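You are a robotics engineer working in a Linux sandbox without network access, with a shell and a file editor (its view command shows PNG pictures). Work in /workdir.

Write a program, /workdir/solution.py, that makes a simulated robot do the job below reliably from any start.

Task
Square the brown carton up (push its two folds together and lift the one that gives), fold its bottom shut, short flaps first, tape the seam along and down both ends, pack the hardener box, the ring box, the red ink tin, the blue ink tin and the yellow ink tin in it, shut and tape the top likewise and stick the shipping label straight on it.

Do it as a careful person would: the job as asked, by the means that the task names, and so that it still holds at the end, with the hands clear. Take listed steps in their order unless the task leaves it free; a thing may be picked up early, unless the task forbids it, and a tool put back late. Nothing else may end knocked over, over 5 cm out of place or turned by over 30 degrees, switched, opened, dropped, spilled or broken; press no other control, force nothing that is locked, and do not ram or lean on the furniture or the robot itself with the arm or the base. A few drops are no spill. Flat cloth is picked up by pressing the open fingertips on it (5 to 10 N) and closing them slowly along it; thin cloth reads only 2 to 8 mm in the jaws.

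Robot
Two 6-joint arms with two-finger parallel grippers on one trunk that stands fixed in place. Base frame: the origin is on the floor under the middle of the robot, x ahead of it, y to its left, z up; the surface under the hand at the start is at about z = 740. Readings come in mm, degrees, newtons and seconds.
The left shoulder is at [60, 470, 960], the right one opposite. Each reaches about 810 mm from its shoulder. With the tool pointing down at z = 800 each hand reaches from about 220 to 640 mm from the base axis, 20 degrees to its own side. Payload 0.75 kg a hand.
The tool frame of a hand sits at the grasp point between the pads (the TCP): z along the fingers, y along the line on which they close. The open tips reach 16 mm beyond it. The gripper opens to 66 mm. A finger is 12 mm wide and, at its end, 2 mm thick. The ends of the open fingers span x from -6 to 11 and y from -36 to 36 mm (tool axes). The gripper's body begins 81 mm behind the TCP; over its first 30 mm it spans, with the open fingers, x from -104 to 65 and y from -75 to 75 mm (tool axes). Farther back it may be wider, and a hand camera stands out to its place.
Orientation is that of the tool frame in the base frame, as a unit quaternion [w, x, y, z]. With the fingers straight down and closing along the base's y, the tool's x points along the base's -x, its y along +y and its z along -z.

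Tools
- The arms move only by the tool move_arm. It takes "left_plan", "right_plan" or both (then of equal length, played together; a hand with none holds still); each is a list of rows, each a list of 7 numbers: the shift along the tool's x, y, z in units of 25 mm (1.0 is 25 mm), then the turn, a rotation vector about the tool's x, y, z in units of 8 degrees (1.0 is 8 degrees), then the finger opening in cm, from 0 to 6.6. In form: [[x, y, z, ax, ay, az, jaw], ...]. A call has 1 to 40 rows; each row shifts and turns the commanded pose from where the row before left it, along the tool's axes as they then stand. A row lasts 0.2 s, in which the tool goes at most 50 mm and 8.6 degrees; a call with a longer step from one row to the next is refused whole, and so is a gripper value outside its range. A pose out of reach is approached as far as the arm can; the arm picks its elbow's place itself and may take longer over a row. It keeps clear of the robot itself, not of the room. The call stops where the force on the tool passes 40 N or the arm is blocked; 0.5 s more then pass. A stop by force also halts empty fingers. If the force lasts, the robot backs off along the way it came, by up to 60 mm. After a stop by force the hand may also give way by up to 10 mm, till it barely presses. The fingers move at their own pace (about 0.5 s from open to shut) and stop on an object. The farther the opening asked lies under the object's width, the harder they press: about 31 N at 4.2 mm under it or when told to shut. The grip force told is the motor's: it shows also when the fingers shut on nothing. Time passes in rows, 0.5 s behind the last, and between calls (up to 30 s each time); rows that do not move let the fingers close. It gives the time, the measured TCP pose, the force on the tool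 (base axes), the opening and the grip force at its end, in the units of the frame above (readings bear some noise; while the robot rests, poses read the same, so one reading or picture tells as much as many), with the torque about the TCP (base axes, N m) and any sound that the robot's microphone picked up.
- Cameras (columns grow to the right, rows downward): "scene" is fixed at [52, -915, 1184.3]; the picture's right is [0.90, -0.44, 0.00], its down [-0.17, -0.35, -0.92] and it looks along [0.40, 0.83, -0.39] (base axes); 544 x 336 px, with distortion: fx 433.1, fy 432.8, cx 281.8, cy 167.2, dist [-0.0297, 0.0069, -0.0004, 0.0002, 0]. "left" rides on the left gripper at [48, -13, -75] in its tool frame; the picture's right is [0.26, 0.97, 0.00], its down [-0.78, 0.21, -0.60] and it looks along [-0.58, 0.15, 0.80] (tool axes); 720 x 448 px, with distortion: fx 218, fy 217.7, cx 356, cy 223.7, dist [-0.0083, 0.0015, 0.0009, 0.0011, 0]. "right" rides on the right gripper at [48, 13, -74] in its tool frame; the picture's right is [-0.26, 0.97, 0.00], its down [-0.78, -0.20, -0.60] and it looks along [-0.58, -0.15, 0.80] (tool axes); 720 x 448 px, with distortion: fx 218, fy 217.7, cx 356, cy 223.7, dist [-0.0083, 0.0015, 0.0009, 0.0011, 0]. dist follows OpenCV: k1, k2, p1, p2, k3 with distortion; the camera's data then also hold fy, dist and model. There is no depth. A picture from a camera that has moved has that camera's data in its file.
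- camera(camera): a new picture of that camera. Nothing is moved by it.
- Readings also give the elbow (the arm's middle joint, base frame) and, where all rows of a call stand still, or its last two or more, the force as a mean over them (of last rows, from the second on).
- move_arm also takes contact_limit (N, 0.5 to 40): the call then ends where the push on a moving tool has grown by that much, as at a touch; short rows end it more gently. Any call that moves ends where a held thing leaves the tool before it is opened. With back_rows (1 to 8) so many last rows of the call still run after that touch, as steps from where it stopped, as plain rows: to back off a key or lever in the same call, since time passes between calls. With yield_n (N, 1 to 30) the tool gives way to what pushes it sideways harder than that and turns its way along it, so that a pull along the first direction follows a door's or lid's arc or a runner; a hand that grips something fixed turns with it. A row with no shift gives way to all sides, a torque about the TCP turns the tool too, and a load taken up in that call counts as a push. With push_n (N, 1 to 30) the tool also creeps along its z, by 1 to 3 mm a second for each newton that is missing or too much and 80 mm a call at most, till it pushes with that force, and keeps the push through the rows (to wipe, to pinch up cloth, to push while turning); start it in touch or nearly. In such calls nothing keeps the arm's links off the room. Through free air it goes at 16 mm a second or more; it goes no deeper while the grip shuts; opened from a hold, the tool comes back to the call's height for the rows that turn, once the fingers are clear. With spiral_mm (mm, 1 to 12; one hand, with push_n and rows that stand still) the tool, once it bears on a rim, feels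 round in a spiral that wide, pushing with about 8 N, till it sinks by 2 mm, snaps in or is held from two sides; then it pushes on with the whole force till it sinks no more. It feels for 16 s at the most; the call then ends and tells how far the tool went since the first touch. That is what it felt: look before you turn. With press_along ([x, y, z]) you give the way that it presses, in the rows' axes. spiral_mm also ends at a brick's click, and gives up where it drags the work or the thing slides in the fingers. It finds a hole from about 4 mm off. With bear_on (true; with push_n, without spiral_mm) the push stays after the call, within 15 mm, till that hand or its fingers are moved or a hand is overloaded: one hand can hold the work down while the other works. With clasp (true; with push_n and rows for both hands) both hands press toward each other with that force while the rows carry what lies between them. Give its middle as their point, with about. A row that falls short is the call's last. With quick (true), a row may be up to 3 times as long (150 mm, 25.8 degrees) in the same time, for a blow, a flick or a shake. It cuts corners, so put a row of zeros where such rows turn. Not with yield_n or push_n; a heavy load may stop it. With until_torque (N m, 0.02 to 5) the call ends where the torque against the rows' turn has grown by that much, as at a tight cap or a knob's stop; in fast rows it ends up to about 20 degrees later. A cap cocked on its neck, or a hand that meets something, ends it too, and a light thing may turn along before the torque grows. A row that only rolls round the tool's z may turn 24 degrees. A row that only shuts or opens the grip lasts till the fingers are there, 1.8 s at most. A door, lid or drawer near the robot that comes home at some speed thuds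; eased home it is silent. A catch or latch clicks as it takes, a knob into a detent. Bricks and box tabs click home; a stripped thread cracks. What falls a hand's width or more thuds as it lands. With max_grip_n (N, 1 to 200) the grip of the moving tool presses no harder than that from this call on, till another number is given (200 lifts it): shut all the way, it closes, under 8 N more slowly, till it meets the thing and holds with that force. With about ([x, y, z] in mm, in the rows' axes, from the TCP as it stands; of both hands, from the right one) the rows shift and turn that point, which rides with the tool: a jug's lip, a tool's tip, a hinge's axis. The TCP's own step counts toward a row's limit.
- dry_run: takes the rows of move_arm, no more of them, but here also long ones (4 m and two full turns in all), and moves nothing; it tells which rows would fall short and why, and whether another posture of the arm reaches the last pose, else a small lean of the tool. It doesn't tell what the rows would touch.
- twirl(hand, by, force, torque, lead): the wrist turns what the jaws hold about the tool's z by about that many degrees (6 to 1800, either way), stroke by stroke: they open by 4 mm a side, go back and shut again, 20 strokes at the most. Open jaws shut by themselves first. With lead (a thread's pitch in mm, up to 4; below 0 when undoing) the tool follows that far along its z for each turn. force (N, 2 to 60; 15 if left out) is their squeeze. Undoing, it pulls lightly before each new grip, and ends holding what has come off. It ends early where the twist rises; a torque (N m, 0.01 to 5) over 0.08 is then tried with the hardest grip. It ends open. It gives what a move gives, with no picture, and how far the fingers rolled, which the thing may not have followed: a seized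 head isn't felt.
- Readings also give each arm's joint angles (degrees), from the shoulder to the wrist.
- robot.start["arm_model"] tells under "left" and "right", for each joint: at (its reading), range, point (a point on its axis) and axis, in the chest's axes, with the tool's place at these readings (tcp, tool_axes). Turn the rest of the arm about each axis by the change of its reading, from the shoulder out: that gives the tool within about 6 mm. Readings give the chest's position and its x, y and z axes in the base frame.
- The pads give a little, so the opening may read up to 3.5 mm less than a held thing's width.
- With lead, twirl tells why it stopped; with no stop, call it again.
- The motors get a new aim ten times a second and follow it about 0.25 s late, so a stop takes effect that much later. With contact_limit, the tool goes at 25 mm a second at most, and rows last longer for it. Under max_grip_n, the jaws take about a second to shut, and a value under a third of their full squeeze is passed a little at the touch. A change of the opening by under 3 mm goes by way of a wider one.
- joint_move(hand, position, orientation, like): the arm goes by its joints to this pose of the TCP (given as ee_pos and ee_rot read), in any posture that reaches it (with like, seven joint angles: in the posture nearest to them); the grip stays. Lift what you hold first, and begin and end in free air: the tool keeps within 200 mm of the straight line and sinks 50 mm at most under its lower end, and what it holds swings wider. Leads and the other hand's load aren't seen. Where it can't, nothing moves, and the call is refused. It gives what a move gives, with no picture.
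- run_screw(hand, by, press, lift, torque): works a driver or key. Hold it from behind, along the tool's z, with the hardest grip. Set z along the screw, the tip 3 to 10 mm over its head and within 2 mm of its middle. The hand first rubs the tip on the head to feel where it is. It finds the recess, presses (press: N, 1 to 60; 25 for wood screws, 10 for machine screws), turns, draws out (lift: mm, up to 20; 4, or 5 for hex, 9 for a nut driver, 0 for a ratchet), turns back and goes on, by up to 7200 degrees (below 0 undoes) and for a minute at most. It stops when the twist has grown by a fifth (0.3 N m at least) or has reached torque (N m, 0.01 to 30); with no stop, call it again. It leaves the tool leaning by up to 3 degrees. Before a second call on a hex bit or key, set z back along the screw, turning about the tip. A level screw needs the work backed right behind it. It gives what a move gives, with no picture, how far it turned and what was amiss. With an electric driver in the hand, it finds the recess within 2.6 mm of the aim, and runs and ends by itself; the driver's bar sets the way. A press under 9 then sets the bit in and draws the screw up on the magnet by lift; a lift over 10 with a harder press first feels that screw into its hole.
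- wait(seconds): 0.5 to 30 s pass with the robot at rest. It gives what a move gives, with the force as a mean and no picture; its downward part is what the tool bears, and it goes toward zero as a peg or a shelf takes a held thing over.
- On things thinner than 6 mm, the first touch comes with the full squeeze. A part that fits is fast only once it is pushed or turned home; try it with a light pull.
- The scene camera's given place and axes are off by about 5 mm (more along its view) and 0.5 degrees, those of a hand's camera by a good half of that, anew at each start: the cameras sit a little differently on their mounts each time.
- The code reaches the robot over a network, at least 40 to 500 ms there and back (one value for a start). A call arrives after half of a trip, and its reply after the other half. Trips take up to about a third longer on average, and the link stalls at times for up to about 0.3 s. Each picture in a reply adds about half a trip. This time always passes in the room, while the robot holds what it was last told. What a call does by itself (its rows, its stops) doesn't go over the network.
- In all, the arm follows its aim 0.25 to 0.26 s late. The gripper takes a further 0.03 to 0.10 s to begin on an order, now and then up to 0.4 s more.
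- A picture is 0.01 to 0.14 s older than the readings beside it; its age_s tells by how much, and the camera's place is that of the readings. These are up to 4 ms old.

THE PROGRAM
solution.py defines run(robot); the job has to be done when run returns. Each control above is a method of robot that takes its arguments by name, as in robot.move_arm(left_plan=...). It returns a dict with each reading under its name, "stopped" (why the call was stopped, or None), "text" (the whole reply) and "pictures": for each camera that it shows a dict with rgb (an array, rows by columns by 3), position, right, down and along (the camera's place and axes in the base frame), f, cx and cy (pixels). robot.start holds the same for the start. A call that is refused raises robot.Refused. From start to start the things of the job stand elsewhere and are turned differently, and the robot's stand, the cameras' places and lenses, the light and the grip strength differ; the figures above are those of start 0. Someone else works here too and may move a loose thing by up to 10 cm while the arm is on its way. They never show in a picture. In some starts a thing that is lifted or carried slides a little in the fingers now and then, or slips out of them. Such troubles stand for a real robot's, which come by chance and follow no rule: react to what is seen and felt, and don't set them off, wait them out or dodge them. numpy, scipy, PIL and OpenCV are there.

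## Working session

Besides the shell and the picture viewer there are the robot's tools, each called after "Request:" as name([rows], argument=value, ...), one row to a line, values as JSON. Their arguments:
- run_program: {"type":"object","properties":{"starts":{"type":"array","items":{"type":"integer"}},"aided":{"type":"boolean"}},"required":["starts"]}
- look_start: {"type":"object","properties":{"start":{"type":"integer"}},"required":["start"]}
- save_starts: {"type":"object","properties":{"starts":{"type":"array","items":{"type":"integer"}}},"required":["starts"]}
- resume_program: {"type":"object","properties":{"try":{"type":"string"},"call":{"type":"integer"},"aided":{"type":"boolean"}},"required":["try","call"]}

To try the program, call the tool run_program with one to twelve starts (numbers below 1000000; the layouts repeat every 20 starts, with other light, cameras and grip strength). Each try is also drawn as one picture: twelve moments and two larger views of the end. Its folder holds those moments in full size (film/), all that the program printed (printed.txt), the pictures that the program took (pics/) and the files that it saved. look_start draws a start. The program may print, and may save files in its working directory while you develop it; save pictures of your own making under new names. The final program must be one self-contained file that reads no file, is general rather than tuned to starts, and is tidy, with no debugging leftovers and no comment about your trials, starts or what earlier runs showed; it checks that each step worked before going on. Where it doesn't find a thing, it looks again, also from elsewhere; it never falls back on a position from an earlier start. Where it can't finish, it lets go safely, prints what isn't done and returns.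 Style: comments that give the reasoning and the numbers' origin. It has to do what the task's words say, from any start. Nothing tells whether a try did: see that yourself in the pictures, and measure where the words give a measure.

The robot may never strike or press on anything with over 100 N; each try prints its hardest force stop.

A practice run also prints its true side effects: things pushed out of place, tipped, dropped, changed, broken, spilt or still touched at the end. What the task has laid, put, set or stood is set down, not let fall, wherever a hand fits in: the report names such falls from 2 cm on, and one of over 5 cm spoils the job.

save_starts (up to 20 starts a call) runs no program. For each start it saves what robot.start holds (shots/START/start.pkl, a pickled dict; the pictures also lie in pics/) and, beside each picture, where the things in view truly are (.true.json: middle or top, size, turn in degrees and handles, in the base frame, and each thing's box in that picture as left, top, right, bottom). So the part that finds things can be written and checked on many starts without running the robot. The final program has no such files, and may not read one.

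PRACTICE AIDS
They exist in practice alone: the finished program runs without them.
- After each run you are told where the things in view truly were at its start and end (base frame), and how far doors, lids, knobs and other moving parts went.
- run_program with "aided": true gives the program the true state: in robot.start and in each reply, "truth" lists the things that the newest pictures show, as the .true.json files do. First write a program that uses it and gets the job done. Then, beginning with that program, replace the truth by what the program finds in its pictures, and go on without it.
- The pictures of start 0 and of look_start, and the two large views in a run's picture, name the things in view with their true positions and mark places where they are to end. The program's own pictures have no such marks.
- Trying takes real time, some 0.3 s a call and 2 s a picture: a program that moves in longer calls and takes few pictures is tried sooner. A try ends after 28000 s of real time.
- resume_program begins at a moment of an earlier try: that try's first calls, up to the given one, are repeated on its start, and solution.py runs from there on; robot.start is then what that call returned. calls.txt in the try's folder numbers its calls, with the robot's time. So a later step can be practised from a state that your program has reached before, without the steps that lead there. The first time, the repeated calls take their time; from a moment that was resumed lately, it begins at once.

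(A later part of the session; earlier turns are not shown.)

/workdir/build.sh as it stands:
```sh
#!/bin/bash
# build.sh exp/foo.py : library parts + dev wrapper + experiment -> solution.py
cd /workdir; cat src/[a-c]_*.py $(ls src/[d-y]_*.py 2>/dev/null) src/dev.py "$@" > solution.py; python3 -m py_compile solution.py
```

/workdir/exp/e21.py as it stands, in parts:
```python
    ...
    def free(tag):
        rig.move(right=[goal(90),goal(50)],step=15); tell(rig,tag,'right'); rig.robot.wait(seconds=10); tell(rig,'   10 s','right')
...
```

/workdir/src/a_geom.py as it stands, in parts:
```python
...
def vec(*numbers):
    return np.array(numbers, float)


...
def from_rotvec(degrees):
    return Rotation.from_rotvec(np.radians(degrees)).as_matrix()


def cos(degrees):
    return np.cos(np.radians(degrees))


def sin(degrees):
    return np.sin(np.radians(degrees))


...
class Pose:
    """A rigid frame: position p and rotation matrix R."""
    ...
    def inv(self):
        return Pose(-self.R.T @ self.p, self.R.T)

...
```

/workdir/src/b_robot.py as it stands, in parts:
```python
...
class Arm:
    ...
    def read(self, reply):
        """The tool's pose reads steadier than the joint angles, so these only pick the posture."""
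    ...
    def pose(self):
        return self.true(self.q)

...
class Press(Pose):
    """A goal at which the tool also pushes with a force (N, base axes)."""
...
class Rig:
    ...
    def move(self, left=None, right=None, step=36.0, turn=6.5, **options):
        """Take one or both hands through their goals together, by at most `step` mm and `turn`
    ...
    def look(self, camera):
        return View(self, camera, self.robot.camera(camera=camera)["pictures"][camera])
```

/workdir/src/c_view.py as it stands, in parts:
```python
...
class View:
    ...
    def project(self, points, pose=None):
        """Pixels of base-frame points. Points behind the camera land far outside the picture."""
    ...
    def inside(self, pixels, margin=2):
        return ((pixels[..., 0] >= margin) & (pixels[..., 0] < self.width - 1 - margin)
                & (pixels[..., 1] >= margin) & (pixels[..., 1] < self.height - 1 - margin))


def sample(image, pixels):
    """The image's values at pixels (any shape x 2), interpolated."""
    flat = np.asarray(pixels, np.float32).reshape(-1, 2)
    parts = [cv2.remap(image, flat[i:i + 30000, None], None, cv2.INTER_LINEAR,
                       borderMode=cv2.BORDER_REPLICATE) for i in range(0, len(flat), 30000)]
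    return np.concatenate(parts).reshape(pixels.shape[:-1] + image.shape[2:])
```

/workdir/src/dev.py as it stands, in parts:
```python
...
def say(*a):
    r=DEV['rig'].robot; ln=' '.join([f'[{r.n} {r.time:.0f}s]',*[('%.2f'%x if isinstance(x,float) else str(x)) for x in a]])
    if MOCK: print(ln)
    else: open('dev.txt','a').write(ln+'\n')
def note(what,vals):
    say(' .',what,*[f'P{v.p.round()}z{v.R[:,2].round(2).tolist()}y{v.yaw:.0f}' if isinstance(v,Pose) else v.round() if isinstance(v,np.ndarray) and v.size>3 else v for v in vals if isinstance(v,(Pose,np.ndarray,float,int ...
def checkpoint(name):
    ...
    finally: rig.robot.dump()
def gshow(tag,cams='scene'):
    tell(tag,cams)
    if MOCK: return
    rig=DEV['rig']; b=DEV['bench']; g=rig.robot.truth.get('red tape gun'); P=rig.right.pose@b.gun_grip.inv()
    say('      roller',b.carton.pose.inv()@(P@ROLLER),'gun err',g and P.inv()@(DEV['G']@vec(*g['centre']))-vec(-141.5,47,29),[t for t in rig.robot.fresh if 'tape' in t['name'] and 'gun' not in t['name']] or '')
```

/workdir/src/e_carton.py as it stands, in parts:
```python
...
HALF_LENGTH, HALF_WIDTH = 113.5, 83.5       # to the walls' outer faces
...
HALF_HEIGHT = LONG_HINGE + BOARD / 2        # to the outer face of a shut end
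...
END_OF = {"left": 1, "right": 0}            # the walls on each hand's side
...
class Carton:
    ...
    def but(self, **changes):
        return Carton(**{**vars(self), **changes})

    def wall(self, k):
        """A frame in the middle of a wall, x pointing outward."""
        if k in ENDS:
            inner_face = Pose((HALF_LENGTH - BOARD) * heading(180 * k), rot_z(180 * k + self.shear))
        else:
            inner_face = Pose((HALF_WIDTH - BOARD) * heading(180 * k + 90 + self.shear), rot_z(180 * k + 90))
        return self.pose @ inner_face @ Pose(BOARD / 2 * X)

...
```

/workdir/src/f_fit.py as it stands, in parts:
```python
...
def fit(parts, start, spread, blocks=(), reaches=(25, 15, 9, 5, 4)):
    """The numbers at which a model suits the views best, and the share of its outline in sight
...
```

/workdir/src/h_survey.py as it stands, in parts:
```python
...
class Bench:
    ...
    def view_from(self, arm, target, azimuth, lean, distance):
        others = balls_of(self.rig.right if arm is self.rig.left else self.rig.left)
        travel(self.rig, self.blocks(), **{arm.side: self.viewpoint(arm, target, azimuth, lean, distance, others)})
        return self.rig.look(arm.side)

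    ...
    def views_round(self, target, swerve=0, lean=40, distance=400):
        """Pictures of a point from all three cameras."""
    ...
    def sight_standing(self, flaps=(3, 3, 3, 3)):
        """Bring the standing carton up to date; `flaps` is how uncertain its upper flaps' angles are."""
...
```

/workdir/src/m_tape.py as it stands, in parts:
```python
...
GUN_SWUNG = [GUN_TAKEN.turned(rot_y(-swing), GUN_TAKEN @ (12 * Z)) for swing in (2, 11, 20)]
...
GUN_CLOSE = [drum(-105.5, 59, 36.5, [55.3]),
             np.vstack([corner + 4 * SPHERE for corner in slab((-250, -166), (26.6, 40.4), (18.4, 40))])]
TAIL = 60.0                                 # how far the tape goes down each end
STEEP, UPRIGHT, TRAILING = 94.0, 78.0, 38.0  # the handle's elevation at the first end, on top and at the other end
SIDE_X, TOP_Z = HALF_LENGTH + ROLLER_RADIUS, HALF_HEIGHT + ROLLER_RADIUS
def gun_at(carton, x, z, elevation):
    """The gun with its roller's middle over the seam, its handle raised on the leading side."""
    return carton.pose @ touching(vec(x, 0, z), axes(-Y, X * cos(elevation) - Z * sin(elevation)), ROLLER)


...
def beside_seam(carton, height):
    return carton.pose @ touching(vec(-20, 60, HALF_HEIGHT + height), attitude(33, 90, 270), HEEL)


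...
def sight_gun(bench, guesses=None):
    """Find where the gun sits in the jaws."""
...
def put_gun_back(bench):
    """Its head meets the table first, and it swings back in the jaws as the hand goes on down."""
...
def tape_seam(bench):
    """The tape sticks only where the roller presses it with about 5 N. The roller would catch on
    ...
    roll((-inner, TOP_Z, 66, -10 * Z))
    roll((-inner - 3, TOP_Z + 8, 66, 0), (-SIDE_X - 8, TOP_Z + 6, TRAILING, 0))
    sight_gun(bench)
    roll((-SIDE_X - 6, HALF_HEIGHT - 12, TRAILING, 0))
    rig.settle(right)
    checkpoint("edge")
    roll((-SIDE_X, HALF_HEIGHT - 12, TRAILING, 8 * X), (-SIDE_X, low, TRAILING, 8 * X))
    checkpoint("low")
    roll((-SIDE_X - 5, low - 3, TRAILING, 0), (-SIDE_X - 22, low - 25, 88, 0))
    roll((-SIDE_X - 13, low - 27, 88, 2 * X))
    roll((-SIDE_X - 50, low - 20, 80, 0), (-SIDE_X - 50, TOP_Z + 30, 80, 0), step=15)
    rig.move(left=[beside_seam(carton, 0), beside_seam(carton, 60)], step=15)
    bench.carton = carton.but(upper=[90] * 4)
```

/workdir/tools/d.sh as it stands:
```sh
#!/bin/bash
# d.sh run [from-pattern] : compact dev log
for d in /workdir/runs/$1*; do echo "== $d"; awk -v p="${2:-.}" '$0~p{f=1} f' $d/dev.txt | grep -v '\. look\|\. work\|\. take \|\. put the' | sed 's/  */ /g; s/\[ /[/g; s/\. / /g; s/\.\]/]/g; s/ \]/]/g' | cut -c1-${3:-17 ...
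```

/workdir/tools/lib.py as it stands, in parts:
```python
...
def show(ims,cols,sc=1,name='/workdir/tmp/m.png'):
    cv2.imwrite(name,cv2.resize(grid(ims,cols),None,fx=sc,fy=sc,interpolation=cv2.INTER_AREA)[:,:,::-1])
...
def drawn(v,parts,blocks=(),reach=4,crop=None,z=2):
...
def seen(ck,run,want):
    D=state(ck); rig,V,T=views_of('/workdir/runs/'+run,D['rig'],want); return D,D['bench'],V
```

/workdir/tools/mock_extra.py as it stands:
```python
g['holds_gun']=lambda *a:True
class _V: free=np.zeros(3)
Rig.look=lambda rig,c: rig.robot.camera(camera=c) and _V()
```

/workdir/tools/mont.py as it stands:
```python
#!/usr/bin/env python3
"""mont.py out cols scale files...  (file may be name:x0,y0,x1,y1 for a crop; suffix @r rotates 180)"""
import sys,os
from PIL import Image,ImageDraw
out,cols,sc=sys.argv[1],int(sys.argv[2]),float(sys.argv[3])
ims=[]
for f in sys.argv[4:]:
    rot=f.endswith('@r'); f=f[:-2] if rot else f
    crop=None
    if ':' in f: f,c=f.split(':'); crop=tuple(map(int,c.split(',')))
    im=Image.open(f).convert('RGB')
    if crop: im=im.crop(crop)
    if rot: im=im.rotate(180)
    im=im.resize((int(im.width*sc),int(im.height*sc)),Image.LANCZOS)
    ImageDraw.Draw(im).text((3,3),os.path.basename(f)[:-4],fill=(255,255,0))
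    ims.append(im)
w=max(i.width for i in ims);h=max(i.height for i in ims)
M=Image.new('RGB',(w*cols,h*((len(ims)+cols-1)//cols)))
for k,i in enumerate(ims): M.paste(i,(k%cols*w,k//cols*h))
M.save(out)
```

```bash
cd /workdir; tools/d.sh 050_start14 '' 170
```

```text
== /workdir/runs/050_start14
[185 277s]  gun in hand 0.95 [-204 32.6 18.4] 48.77 [143.4 32.4 145.6]
[185 277s]  room 22.90 [20 22 73 42 53 -55]
[185 277s]  room 22.90 [22 26 62 30 63 -44]
[185 277s]  room 22.90 [24 33 47 22 77 -36]
[192 291s]  gun in hand 0.77 [-204.5 32.6 18.2] 50.59 [139.4 29.6 150.7]
[194 292s] [134 -8 94]: L err[-0.6 -0.6 0.4] F[-2 -0 24] w65 R err[4.7 -6.7 -1.9] F[8 3 -2] w22 | C[382 -78 871] y-28.5 W 91/91? B 93 94 90 90 T -0 -0? 1? 1?
[194 292s] roller [143.2 -3.8 -10.1] gun err [-2.4 4.1 6.8] 
[196 294s] CHECKPOINT held wall=17
[197 297s] heard rip
[198 297s] [126 42 94]: L err[-0.9 -0.8 0.4] F[-2 0 22] w65 R err[-9.7 14 3] F[-4 -6 -9] w23 | C[382 -79 871] y-28.3 W 91/91? B 93 94 90 90 T -0 -0? 1? 1?
[198 297s] roller [104.8 9.2 46.5] gun err [-2.8 10.9 6.9] 
[200 302s] [100 76 78]: L err[-0.8 -0.9 0.4] F[-2 0 22] w65 R err[-0.9 -0.9 1.9] F[6 4 0] w22 | C[382 -79 871] y-28.3 W 91/91? B 93 94 90 90 T -0 -0? 1? 1?
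[200 302s] roller [99.7 -0 78.1] gun err [1 6 7] 
[201 302s]  gun in hand 0.66 [-208.1 32.1 19.3] 49.93 [142.6 29.4 152.5]
[203 303s] [100 70 78]: L err[-0.8 -0.9 0.4] F[-1 1 21] w65 R err[-0.7 -0.9 1.6] F[6 4 -1] w22 | C[382 -79 871] y-28.3 W 91/91? B 93 94 90 90 T -0 -0? 1? 1?
[203 303s] roller [101 0.2 71.8] gun err [-3.5 5 6.9] 
[204 307s] heard rip, rip, rip
[205 307s] [15 64 78]: L err[-0.8 -0.9 0.3] F[-1 -0 21] w65 R err[3.8 -2.4 -3.7] F[4 3 4] w22 | C[382 -79 871] y-28.3 W 91/91? B 94 94 90 90 T -0 -0? 1? 1?
[205 307s] roller [21.3 -1.3 60.7] gun err [-3.5 5 7.1] 
[206 312s] heard rip
[209 314s]  gun in hand 0.65 [-208.6 32.6 19.4] 49.91 [142.9 30.5 152.8]
[210 315s] CHECKPOINT half wall=43
[211 321s] heard rip, rip, rip
[212 321s] [-100 64 66]: L err[-0.3 0.4 -0.6] F[0 1 20] w65 R err[0.4 -0.2 -4.5] F[0 -4 1] w22 | C[381 -80 871] y-27.7 W 91/91? B 94 94 90 90 T -0? -0? 1? -2
[212 321s] roller [-98.5 -0.5 60.2] gun err [-4.2 5.4 7.8] 
[214 327s] [-134 70 38]: L err[-0.3 0.3 -0.6] F[1 1 21] w65 R err[-1.9 0 -1] F[2 -7 -6] w22 | C[381 -80 871] y-27.7 W 91/91? B 94 94 90 90 T -0? -0? 1? -2
[214 327s] roller [-134 0.9 70.3] gun err [-3.6 6.9 7.9] 
[215 327s]  gun in hand 0.69 [-209 32.4 19.5] 49.67 [143.8 30.9 152.4]
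[217 329s] [-132 40 38]: L err[-0.3 0.3 -0.6] F[-0 1 21] w65 R err[-3.1 0.3 -0.5] F[-0 -0 -2] w22 | C[381 -80 871] y-27.7 W 91/91? B 94 94 90 90 T -0? -0? 1? -2
[217 329s] roller [-134.2 0.6 39.7] gun err [-3.5 5.7 7.7] 
[218 330s] CHECKPOINT edge wall=61
[219 332s] heard rip
[220 332s] [-126 -8 38]: L err[-0.2 0.2 -0.6] F[0 -0 21] w65 R err[15.5 -4 0.2] F[-3 4 -2] w23 | C[381 -80 871] y-27.7 W 91/91? B 94 94 90 90 T -0? -0? 1? -2
[220 332s] roller [-106.2 -0.3 -3.5] gun err [-0.3 -1.5 8.3] 
[221 333s] CHECKPOINT low wall=65
[223 340s] [-148 -33 88]: L err[-0 0.2 -0.7] F[0 1 20] w65 R err[-24.8 12.4 24.9] F[-6 6 8] w23 | C[381 -80 871] y-27.7 W 91/91? B 94 94 90 90 T -0? -0? 1? -2
[223 340s] roller [-178.8 10.7 -7.6] gun err [-2.7 -3.5 10.2] 
[225 341s] [-138 -35 88]: L err[0.1 0.2 -0.7] F[0 1 19] w65 R err[-28.4 15.1 28.4] F[-9 7 8] w24 | C[381 -80 871] y-27.7 W 91/91? B 94 94 90 90 T -0? -0? 1? -2
[225 341s] roller [-176.1 12.4 -5.8] gun err [-2.5 -5.4 11] 
[226 344s] heard snap
[227 344s] [-176 94 80]: L err[-0 0.2 -0.6] F[-1 1 21] w65 R err[-0.7 -1.1 3.6] F[-1 -5 -8] w23 | C[381 -80 871] y-27.7 W 91/91? B 94 94 90 90 T -0? -0? 1? -2
[227 344s] roller [-172.2 1.3 97.8] gun err [-2.3 -1.9 7.4] 
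[230 346s] taped: L err[4 1.7 -1.2] F[-6 4 -2] w66 R err[-1.3 -0.8 3.4] F[-2 -3 -7] w23 | C[382 -80 871] y-29.2 W 91/91 B 94 94 90 90 T -0? -0? 1? -2
[231 347s] CHECKPOINT taped wall=81
[238 366s] gun down: L err[5.7 1.8 0] F[-1 2 -0] w66 R err[3.6 3.5 -0.8] F[-4 1 5] w22 | C[382 -80 871] y-29.2 W 91/91 B 94 94 90 90 T -0? -0? 1? -2?
[242 369s]  tape gun 0.82 [8 4 0]
[246 375s]  carton 0.82 [382 -80 -29 0 90 90 89 90]
[246 375s] seen: L err[0.5 4.5 2.2] F[2 -4 2] w66 R err[1.3 -7.8 2.4] F[0 -1 -3] w50 | C[382 -80 871] y-29.2 W 91/91 B 94 94 90 90 T -0 -0 2 -1
[247 376s] CHECKPOINT back wall=105
```

```bash
cd /workdir; R=runs/050_start14; python3 tools/mont.py tmp/m.png 3 1.6 $R/c198_scene.png:130,0,410,240 $R/c220_scene.png:100,0,380,240 $R/c225_scene.png:100,0,380,240 $R/c244_left.png:160,0,440,240 $R/c245_right.png:240,0,520,240 $R/c246_scene.png:130,40,410,280
```

```text
(no output)
```

View /workdir/tmp/m.png

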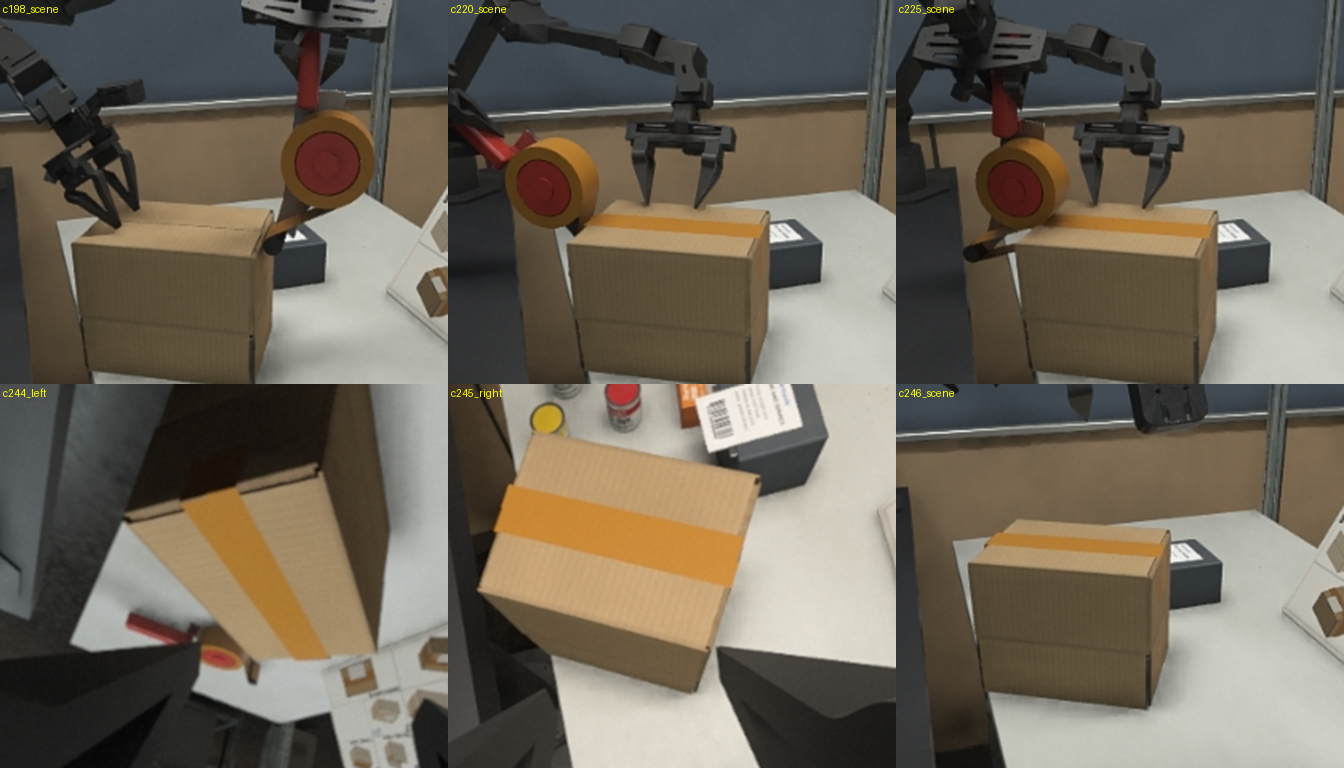

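```bash
cd /workdir
cat > exp/p5.py <<'E'

RESUME='050_start14/ck_low.pkl'
def main(bench):
    rig,carton=bench.rig,bench.carton
    def roll(*spots, step=6):
        rig.move(right=[Press(gun_at(carton, x, z, elevation) @ bench.gun_grip, carton.pose.R @ (push + 0 * X)) for x, z, elevation, push in spots], step=step, turn=3)
        gshow(str(np.round(spots[-1][:3])))
    rig.heard=''
    for el in (44,49,53,57,61,65,70):
        d=max(0,-12*cos(el)+25.5*sin(el)-12)
        roll((-SIDE_X-d,-8,el,5*X))
        if 'snap' in rig.heard: break
    for d,z in ((20,-8),(40,-8),(50,20),(50,50),(50,90)):
        if 'snap' not in rig.heard: roll((-SIDE_X-d,z,el,0))
    roll((-SIDE_X-30,-8,el,0),(-SIDE_X-50,90,el,0),step=15)
    rig.move(left=[beside_seam(carton, 0), beside_seam(carton, 60)], step=15)
    bench.carton = carton.but(upper=[90] * 4)
    put_gun_back(bench); bench.sight_standing(); bench.views_round(carton.pose.p,40); checkpoint('back')
E
./build.sh exp/p5.py; python3 tools/mock.py -q 14
cat >> tools/lib.py <<'E'
def unrolled(v,c):
    s,y=np.meshgrid(np.arange(-215,215.),np.arange(83,-84.,-1)); over=np.maximum(np.abs(s)-HALF_LENGTH,0)
    P=c.pose@np.stack([np.clip(s,-HALF_LENGTH,HALF_LENGTH),y,HALF_HEIGHT-over],-1); N=np.where(over[...,None]>0,np.sign(s)[...,None]*X,Z)@c.pose.R.T
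    im=sample(v.rgb,v.project(P))*(((v.pose.p-P)*N).sum(-1)>0)[...,None]; im=np.uint8(255*(im/255)**0.7)
    im[83,::4]=im[59,::8]=im[107,::8]=255
    for k in (-164,-114,114,164): im[::4,215+k]=255
    return im
E
```

```text
14 mock: robot time 51 s, 23 calls, 8 pics, cpu 0.7 s
```

Request:
resume_program(try="050_start14", call=221, aided=true)

```text
start 14: the program ran to its end; ended at 386 s after 47 calls; force stops 0; side effects: none; picture: runs/051_start14/film.png
truly, at the start (base frame, mm): brown carton middle [430.0, -120.0, 742.0], turned -90.0 degrees; hardener box middle [532.0, 246.0, 756.0], turned 84.0 degrees; brown carton inside top [385.0, -120.0, 823.0], turned -90.0 degrees; ring box middle [452.0, 120.0, 752.0], turned -109.0 degrees; ink tin middle [364.0, 134.0, 760.0], turned 41.0 degrees; ink tin middle [356.0, 317.0, 760.0], turned -73.0 degrees; ink tin middle [320.0, 224.0, 760.0], turned -2.0 degrees; shipping label middle [570.0, 110.0, 815.0], turned -90.0 degrees; brown carton left bottom flap middle [343.0, -90.0, 748.0], turned to 0.0 degrees (shut 90.0, open 0.0); brown carton front bottom flap middle [339.0, -120.0, 742.0], turned to 0.0 degrees (shut 90.0, open 0.0); brown carton left wall middle [430.0, -90.0, 748.0], turned to 2.0 degrees (shut 90.0, open 0.0); brown carton back bottom flap middle [339.0, -280.0, 751.0], turned to 0.0 degrees (shut 90.0, open 0.0); label feeder middle [596.0, 110.0, 777.0], turned -90.0 degrees; brown carton left top flap middle [517.0, -90.0, 748.0], turned to 0.0 degrees (shut 90.0, open 0.0); brown carton back wall middle [430.0, -280.0, 751.0], turned to 178.0 degrees (shut 90.0, open 0.0); brown carton front top flap middle [521.0, -120.0, 742.0], turned to 0.0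 degrees (shut 90.0, open 0.0)
truly, at the end (base frame, mm): brown carton middle [339.0, -152.0, 871.0], turned -30.0 degrees; hardener box middle [532.0, 246.0, 756.0], turned 84.0 degrees; brown carton inside top [380.0, -81.0, 916.0], turned -30.0 degrees; ink tin middle [432.0, 233.0, 760.0], turned 41.0 degrees; ink tin middle [320.0, 224.0, 760.0], turned -2.0 degrees; shipping label middle [570.0, 110.0, 815.0], turned -90.0 degrees; brown carton back bottom flap middle [398.0, -44.0, 922.0], turned to 90.5 degrees (shut 90.0, open 0.0); brown carton front bottom flap middle [359.0, -117.0, 922.0], turned to 90.3 degrees (shut 90.0, open 0.0); brown carton right bottom flap middle [441.0, -116.0, 915.0], turned to 94.3 degrees (shut 90.0, open 0.0); brown carton back wall middle [418.0, -9.0, 871.0], turned to 89.4 degrees (shut 90.0, open 0.0); brown carton left bottom flap middle [317.0, -45.0, 915.0], turned to 94.0 degrees (shut 90.0, open 0.0); brown carton right wall middle [476.0, -135.0, 871.0], turned to 90.6 degrees (shut 90.0, open 0.0); brown carton left wall middle [282.0, -25.0, 871.0], turned to 90.6 degrees (shut 90.0, open 0.0); brown carton back top flap middle [418.0, -8.0, 780.0], turned to -0.2 degrees (shut 90.0, open 0.0); label feeder middle [596.0, 110.0, 777.0], turned -90.0 degrees; brown carton front top flap middle [340.0, -151.0, 780.0], turned to 1.8 degrees (shut 90.0, open 0.0)
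truly, parts that move: brown carton left bottom flap turns from 90 (shut) to 0 (open) degrees: 0 at the start, 0 to 94.1 on the way, 94 at the end; brown carton front bottom flap turns from 90 (shut) to 0 (open) degrees: 0 at the start, 0 to 90.5 on the way, 90.3 at the end; brown carton left wall turns from 90 (shut) to 0 (open) degrees: 2 at the start, 2 to 90.8 on the way, 90.6 at the end; brown carton back bottom flap turns from 90 (shut) to 0 (open) degrees: 0 at the start, 0 to 90.5 on the way, 90.5 at the end; brown carton left top flap turns from 90 (shut) to 0 (open) degrees: 0 at the start, 0 to 0 on the way, -0 at the end; brown carton back wall turns from 90 (shut) to 0 (open) degrees: 178 at the start, 89.2 to 178 on the way, 89.4 at the end; brown carton front top flap turns from 90 (shut) to 0 (open) degrees: 0 at the start, 0 to 4 on the way, 1.8 at the end; brown carton right bottom flap turns from 90 (shut) to 0 (open) degrees: 94.4 at the start, 94.3 to 94.4 on the way, 94.3 at the end
```

```bash
cd /workdir; tools/d.sh 051_start14 '' 100 | grep -v "L err"
```

```text
== /workdir/runs/051_start14
[223 334s] roller [-106.4 1.5 -4.7] gun err [-1.8 -1.7 8.2] 
[225 336s] roller [-109.6 1.2 -3.1] gun err [-0.8 -1.9 8.4] 
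[227 337s] roller [-112.2 2 -2.4] gun err [-1.8 -1.4 8.3] 
[229 338s] roller [-115.2 3.2 -1.7] gun err [-1.9 -2 8.1] 
[231 340s] roller [-117.8 3.4 -0.7] gun err [-1.9 -1.8 7.6] 
[233 341s] roller [-120.2 4.4 0.3] gun err [-2.2 -2.3 8.6] 
[235 342s] roller [-122.3 4.5 2.4] gun err [-1.4 -2.3 8.1] 
[237 343s] roller [-141.9 2.4 -3.7] gun err [-2.1 -1.9 6.7] 
[239 345s] roller [-162.8 0.4 -4.7] gun err [-2 -1.9 7] 
[241 346s] roller [-171.6 2 22] gun err [-2.4 -1.9 6.9] 
[243 348s] roller [-172 0.4 52.1] gun err [-2 -1.5 6.2] 
[244 350s] heard snap
[245 350s] roller [-172.1 -0.3 92.9] gun err [-1.4 -1.9 7] 
[247 354s] roller [-172.3 1.2 92.8] gun err [-1.5 -1.7 7.2] 
[259 376s]  tape gun 0.83 [7.6 4.4 0]
[263 381s]  carton 0.82 [382 -80 -29 0 90 90 89 90]
[268 386s] CHECKPOINT back wall=64
```

```bash
cd /workdir; cat > tmp/t22.py <<'E'
exec(open('tools/lib.py').read())
D,b,V=seen('050_start14/ck_low.pkl','050_start14',[185,192,201,209,215]); ims=[]
for r in V:
    r.free[:]=1; g=[t for t in r.truth if 'gun' in t['name']][0]; true=D['G']@vec(*g['centre']); h=D['G']@vec(*g['handles'][0])
    H=lambda n: r.tool@Pose(n[:3],from_rotvec(n[3:6]))@GUN_SWUNG[1].inv()
    n,a=fit(lambda n:[([r],'red',[H(n)@s for s in GUN_CLOSE])],np.zeros(6),[8,3,8,5,6,5],reaches=(12,7,4,3))
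    print(r.n,n,'%.2f'%a,H(n).inv()@true-vec(-141.5,47,29),H(n).inv()@h,g['yaw'],g['tilt'],'est tilt %.1f'%np.degrees(np.arccos(H(n).R[2,2])), r.arm.q)
    ims.append(drawn(r,[('red',[H(n)@s for s in GUN_CLOSE])],z=1)[:,80:520])
D,b,V=seen('051_start14/ck_back.pkl','051_start14',[261,262,263,265,266])
show(ims[1:4]+[np.vstack([unrolled(v,b.carton) for v in vs]) for vs in (V[:2],V[3:],V[2:3])],3)
E
python3 tmp/t22.py
```

```text
185 [ 1.1 -1.  -1.4 -0.4  0.5 -0.5] 0.96 [ 0.4 -1.  -0.6] [-234.9   29.2   27.9] 10.0 10 est tilt 10.0 [ 10.7  -8.1  95.4  37.9  84.5 100.3]
192 [ 1.9 -0.9 -1.7  0.9 -2.2 -0.5] 0.72 [-2.1  4.7  6.3] [-237.    36.9   30.8] 152.0 90 est tilt 92.4 [ 10.7  -8.1  95.4  37.9  84.5 100.3]
201 [ 2.6 -1.7  3.2 -0.7  0.6 -1.2] 0.68 [-3.1  5.2  6.3] [-238.9   35.    36.3] -36.0 89 est tilt 88.1 [ 10.7  -8.1  95.4  37.9  84.5 100.3]
209 [ 2.5 -1.2  5.9 -2.6  1.9 -1.1] 0.79 [-5.8  7.   7.3] [-240.5   33.8   38.4] -34.0 89 est tilt 86.7 [ 10.7  -8.1  95.4  37.9  84.5 100.3]
215 [ 2.8 -1.5  3.4 -1.   0.7 -0.9] 0.71 [-4.1  6.4  7.2] [-238.9   35.6   37.4] -30.0 90 est tilt 88.4 [ 10.7  -8.1  95.4  37.9  84.5 100.3]
```

View /workdir/tmp/m.png

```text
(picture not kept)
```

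```bash
cd /workdir
cat > tmp/t23.py <<'E'
exec(open('tools/lib.py').read())
np.set_printoptions(precision=0,linewidth=250)
def prof(v,c):
    s,y=np.meshgrid(np.r_[-190:-95:5,-60:61:60,100:191:5.],np.arange(-48,49,4.)); over=np.maximum(np.abs(s)-HALF_LENGTH,0)
    P=c.pose@np.stack([np.clip(s,-HALF_LENGTH,HALF_LENGTH),y,HALF_HEIGHT-over],-1); N=np.where(over[...,None]>0,np.sign(s)[...,None]*X,Z)@c.pose.R.T
    rgb=sample(cv2.GaussianBlur(np.float32(v.rgb),(0,0),.6),v.project(P))+1; w=np.log(rgb[...,0]/rgb[...,2]); ray=v.pose.p-P
    ok=((ray*N).sum(-1)/np.linalg.norm(ray,axis=-1)>0.1).all(0)
    return s[0],np.int32(100*(w[np.abs(y[:,0])<18].mean(0)-w[np.abs(y[:,0])>32].mean(0))*ok)
for ck,run,calls in (('050_start14/ck_back.pkl','050_start14',[244,245,246]),('051_start14/ck_back.pkl','051_start14',[261,262,265,266])):
    D,b,V=seen(ck,run,calls)
    print(np.int32(prof(V[0],b.carton)[0]))
    for v in V: print(' '.join('%4d'%x for x in prof(v,b.carton)[1]))
E
python3 tmp/t23.py
```

```text
[-190 -185 -180 -175 -170 -165 -160 -155 -150 -145 -140 -135 -130 -125 -120 -115 -110 -105 -100  -60    0   60  100  105  110  115  120  125  130  135  140  145  150  155  160  165  170  175  180  185  190]
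  -1   -1    0    1    0    0    0   14   44   49   48   50   53   45   60   55   65   77   74   77   77   71   66   65   44    0    0    0    0    0    0    0    0    0    0    0    0    0    0    0    0
   0    0    0    0    0    0    0    0    0    0    0    0    0    0    0    0   87   85   82   80   73   71   69   69   45    0    0    0    0    0    0    0    0    0    0    0    0    0    0    0    0
   0    0    0    0    0    0    0    0    0    0    0    0    0    0    0    0   43   68   68   67   69   69   71   73   67   52   29    6    0    2    5    6    6    7    8    9    8    6    2    0   -1
[-190 -185 -180 -175 -170 -165 -160 -155 -150 -145 -140 -135 -130 -125 -120 -115 -110 -105 -100  -60    0   60  100  105  110  115  120  125  130  135  140  145  150  155  160  165  170  175  180  185  190]
  -1    0    2    0   -1    0    0   13   54   64   67   63   67   64   69   60   65   77   75   77   77   70   65   65   45    0    0    0    0    0    0    0    0    0    0    0    0    0    0    0    0
   0    0    0    0    0    0    0    0    0    0    0    0    0    0    0    0   87   86   84   80   74   72   71   69   47    0    0    0    0    0    0    0    0    0    0    0    0    0    0    0    0
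   0    0    0    0    0    0    0    0    0    0    0    0    0    0    0    0   60   58   51   -2    0   59   75   79   61    0    0    0    0    0    0    0    0    0    0    0    0    0    0    0    0
   0    0    0    0    0    0    0    0    0    0    0    0    0    0    0    0   74   88   85   83   77   71   69   69   46    0    0    0    0    0    0    0    0    0    0    0    0    0    0    0    0
```

```bash
cd /workdir; python3 - <<'E'
p='src/m_tape.py'; s=open(p).read()
a=s.index('    roll((-SIDE_X - 5, low - 3'); b=s.index('    rig.move(left=[beside_seam(carton, 0)')
s=s[:a]+'''    rig.heard = ""
    roll((-SIDE_X, low, TRAILING, 0), (-SIDE_X - 30, low - 5, 65, 0))
    for out, z in ((60, low), (75, TOP_Z - 20), (75, TOP_Z + 30), (75, TOP_Z + 70)):
        if "snap" not in rig.heard:
            roll((-SIDE_X - out, z, 80, 0), step=10)
    roll((-SIDE_X - 55, TOP_Z + 40, 80, 0), step=20)
'''+s[b:]
s=s.replace("TAIL = 60.0 ","TAIL = 72.0 ")
s+='''

def tape_along(views, carton):
    """Distances along the seam and on down the ends, and whether tape shows at each: it is much
    redder against blue than the card beside it. Glare may hide it in one view, so any will do."""
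    along, across = np.meshgrid(np.arange(-200, 201, 4.0), np.arange(-48, 49, 4.0))
    down = np.maximum(np.abs(along) - HALF_LENGTH, 0)
    points = carton.pose @ np.stack([np.clip(along, -HALF_LENGTH, HALF_LENGTH), across, HALF_HEIGHT - down], -1)
    normals = np.where(down[..., None] > 0, np.sign(along)[..., None] * X, Z) @ carton.pose.R.T
    shows = np.zeros(along.shape[1], bool)
    for view in views:
        pixels, rays = view.project(points), view.pose.p - points
        seen = view.inside(pixels) & ((rays * normals).sum(-1) > 0.2 * np.linalg.norm(rays, axis=-1))
        colours = sample(cv2.GaussianBlur(np.float32(view.rgb), (0, 0), 0.7), pixels) + 1
        warmth = np.log(colours[..., 0] / colours[..., 2])
        shows |= seen.all(0) & (np.percentile(warmth[np.abs(across[:, 0]) < 13], 25, axis=0)
                                - np.median(warmth[np.abs(across[:, 0]) > 33], axis=0) > 0.15)
    return along[0], shows


def taped(bench):
    """Whether tape runs along the whole seam and at least 35 mm down each end."""
    rig, carton = bench.rig, bench.carton
    views = [bench.view_from(rig.arms[side], carton.wall(k) @ (30 * Z), carton.wall(k).yaw, 50, 270) for side, k in END_OF.items()]
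    along, shows = tape_along([*views, rig.look("scene")], carton)
    note("tape", ("".join(".#"[int(s)] + "|" * (a in (-116, 112)) for a, s in zip(along, shows)),))
    return (shows[np.abs(along) < 105].mean() > 0.9
            and all(shows[np.abs(end * along - HALF_LENGTH - 23) < 13].mean() > 0.7 for end in (-1, 1)))
'''
open(p,'w').write(s)
E
cat > exp/p5.py <<'E'

RESUME='049_start14/ck_gun.pkl'
def main(bench):
    sight_gun(bench,GUN_SWUNG)
    tape_seam(bench); checkpoint('taped')
    put_gun_back(bench); say(taped(bench)); bench.sight_standing(); checkpoint('back')
E
sed -i "s/def gshow(tag,cams='scene')/def gshow(tag,cams='scene left')/" src/dev.py
echo "g['tape_along']=lambda *a:(np.arange(-200,201,4.),np.ones(101,bool))" >> tools/mock_extra.py
./build.sh exp/p5.py; python3 tools/mock.py -q 14
```

```text
14 mock: robot time 98 s, 35 calls, 13 pics, cpu 1.3 s
```

Request:
resume_program(try="049_start14", call=184, aided=true)

```text
start 14: the program ran to its end; ended at 377 s after 76 calls; force stops 0; side effects: none; picture: runs/052_start14/film.png
truly, at the start (base frame, mm): brown carton middle [430.0, -120.0, 742.0], turned -90.0 degrees; hardener box middle [532.0, 246.0, 756.0], turned 84.0 degrees; brown carton inside top [385.0, -120.0, 823.0], turned -90.0 degrees; ring box middle [452.0, 120.0, 752.0], turned -109.0 degrees; ink tin middle [364.0, 134.0, 760.0], turned 41.0 degrees; ink tin middle [356.0, 317.0, 760.0], turned -73.0 degrees; ink tin middle [320.0, 224.0, 760.0], turned -2.0 degrees; shipping label middle [570.0, 110.0, 815.0], turned -90.0 degrees; brown carton left bottom flap middle [343.0, -90.0, 748.0], turned to 0.0 degrees (shut 90.0, open 0.0); brown carton front bottom flap middle [339.0, -120.0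, 742.0], turned to 0.0 degrees (shut 90.0, open 0.0); brown carton left wall middle [430.0, -90.0, 748.0], turned to 2.0 degrees (shut 90.0, open 0.0); brown carton back bottom flap middle [339.0, -280.0, 751.0], turned to 0.0 degrees (shut 90.0, open 0.0); label feeder middle [596.0, 110.0, 777.0], turned -90.0 degrees; brown carton left top flap middle [517.0, -90.0, 748.0], turned to 0.0 degrees (shut 90.0, open 0.0); brown carton back wall middle [430.0, -280.0, 751.0], turned to 178.0 degrees (shut 90.0, open 0.0); brown carton front top flap middle [521.0, -120.0, 742.0], turned to 0.0 degrees (shut 90.0, open 0.0)
truly, at the end (base frame, mm): brown carton middle [340.0, -152.0, 871.0], turned -30.0 degrees; hardener box middle [532.0, 246.0, 756.0], turned 84.0 degrees; brown carton inside top [381.0, -81.0, 916.0], turned -30.0 degrees; ink tin middle [432.0, 233.0, 760.0], turned 41.0 degrees; ink tin middle [356.0, 317.0, 760.0], turned -73.0 degrees; ink tin middle [320.0, 224.0, 760.0], turned -2.0 degrees; shipping label middle [570.0, 110.0, 815.0], turned -90.0 degrees; brown carton left bottom flap middle [318.0, -45.0, 916.0], turned to 92.9 degrees (shut 90.0, open 0.0); brown carton front bottom flap middle [360.0, -117.0, 922.0], turned to 90.4 degrees (shut 90.0, open 0.0); brown carton back bottom flap middle [399.0, -44.0, 922.0], turned to 90.4 degrees (shut 90.0, open 0.0); brown carton left wall middle [282.0, -25.0, 871.0], turned to 90.8 degrees (shut 90.0, open 0.0); brown carton right bottom flap middle [441.0, -116.0, 915.0], turned to 94.4 degrees (shut 90.0, open 0.0); brown carton back wall middle [419.0, -9.0, 871.0], turned to 89.2 degrees (shut 90.0, open 0.0); brown carton right wall middle [477.0, -136.0, 871.0], turned to 90.8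 degrees (shut 90.0, open 0.0); brown carton left top flap middle [282.0, -25.0, 784.0], turned to -0.0 degrees (shut 90.0, open 0.0); brown carton front top flap middle [341.0, -151.0, 780.0], turned to 1.6 degrees (shut 90.0, open 0.0)
truly, parts that move: brown carton left bottom flap turns from 90 (shut) to 0 (open) degrees: 0 at the start, 0 to 92.9 on the way, 92.9 at the end; brown carton front bottom flap turns from 90 (shut) to 0 (open) degrees: 0 at the start, 0 to 90.5 on the way, 90.4 at the end; brown carton left wall turns from 90 (shut) to 0 (open) degrees: 2 at the start, 2 to 90.8 on the way, 90.8 at the end; brown carton back bottom flap turns from 90 (shut) to 0 (open) degrees: 0 at the start, 0 to 90.4 on the way, 90.4 at the end; brown carton left top flap turns from 90 (shut) to 0 (open) degrees: 0 at the start, 0 to 0 on the way, -0 at the end; brown carton back wall turns from 90 (shut) to 0 (open) degrees: 178 at the start, 89.2 to 178 on the way, 89.2 at the end; brown carton front top flap turns from 90 (shut) to 0 (open) degrees: 0 at the start, 0 to 1.8 on the way, 1.6 at the end; brown carton right bottom flap turns from 90 (shut) to 0 (open) degrees: 94.4 at the start, 94.4 to 94.4 on the way, 94.4 at the end
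```

```bash
cd /workdir; tools/d.sh 052_start14 '' 140 | grep -v "L err"
```

```text
== /workdir/runs/052_start14
[185 277s]  gun in hand 0.96 [-203.9 32.6 18.3] 48.89 [143 32.4 145.8]
[193 292s]  gun in hand 0.66 [-204.6 32.6 18.3] 50.57 [139.4 29.6 150.9]
[196 293s] roller [142.2 -3.5 -20.9] gun err [-2.2 4.4 5.9] 
[198 295s] CHECKPOINT held wall=20
[199 299s] heard rip, rip
[201 299s] roller [104.2 7 46.2] gun err [-3.3 10.8 6.4] 
[204 304s] roller [100.7 0.4 76.8] gun err [0.6 5.5 6.4] 
[205 304s]  gun in hand 0.59 [-207.6 32.2 18.7] 49.06 [144.9 29.5 149.7]
[208 305s] roller [100.3 -0.6 70.9] gun err [-1.3 5.4 5.5] 
[209 309s] heard rip, rip, rip
[211 309s] roller [19.9 -1.7 61.6] gun err [-2.7 4.6 5.7] 
[212 314s] heard rip
[215 317s]  gun in hand 0.65 [-206.7 33.2 19] 47.53 [148 31.4 145.1]
[216 318s] CHECKPOINT half wall=52
[217 323s] heard rip, rip, rip, rip
[219 323s] roller [-97.2 1 61.2] gun err [-2.5 6.7 5.5] 
[222 329s] roller [-133.9 1.1 70.6] gun err [-1.7 7.5 6] 
[223 329s]  gun in hand 0.59 [-208.1 32.7 18.9] 49.00 [145.3 29.9 150]
[226 331s] roller [-131.4 1.8 41.3] gun err [-3.4 5.8 7.7] 
[228 333s] CHECKPOINT edge wall=73
[231 336s] roller [-106.7 -1.6 -14.8] gun err [0.1 -2 7.1] 
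[232 337s] CHECKPOINT low wall=79
[233 341s] heard snap
[235 341s] roller [-153.6 -0.1 -25.8] gun err [-0.2 -2.1 5] 
[238 343s] roller [-178.2 0.1 106.1] gun err [-1.9 -0.9 4.5] 
[239 345s] CHECKPOINT taped wall=90
[250 364s]  tape gun 0.83 [7.6 5.8 0]
[255 373s]  tape ......................|#########################################################|......................
[255 373s] False
[259 375s]  carton 0.85 [383 -80 -29 1 90 90 89 90]
[260 376s] CHECKPOINT back wall=120
```

```bash
cd /workdir; cat > tmp/t24.py <<'E'
exec(open('tools/lib.py').read())
D,b,V=seen('052_start14/ck_back.pkl','052_start14',[196,208,211,252,254]); ims=[]
def gam(im): return np.uint8(255*(im/255)**0.7)
show([V[0].rgb[:,140:580],V[1].rgb[:,140:580],V[2].rgb[:,140:580],gam(V[3].rgb[:,140:580]),gam(V[4].rgb[:,140:580]),np.vstack([unrolled(v,b.carton) for v in V[3:]])],3)
print([b.carton.pose.inv()@v.pose.p for v in V[3:]])
E
python3 tmp/t24.py
```

```text
[array([-338.6,    4.4,  172.2]), array([ 206.9, -155.6,  233.2])]
```

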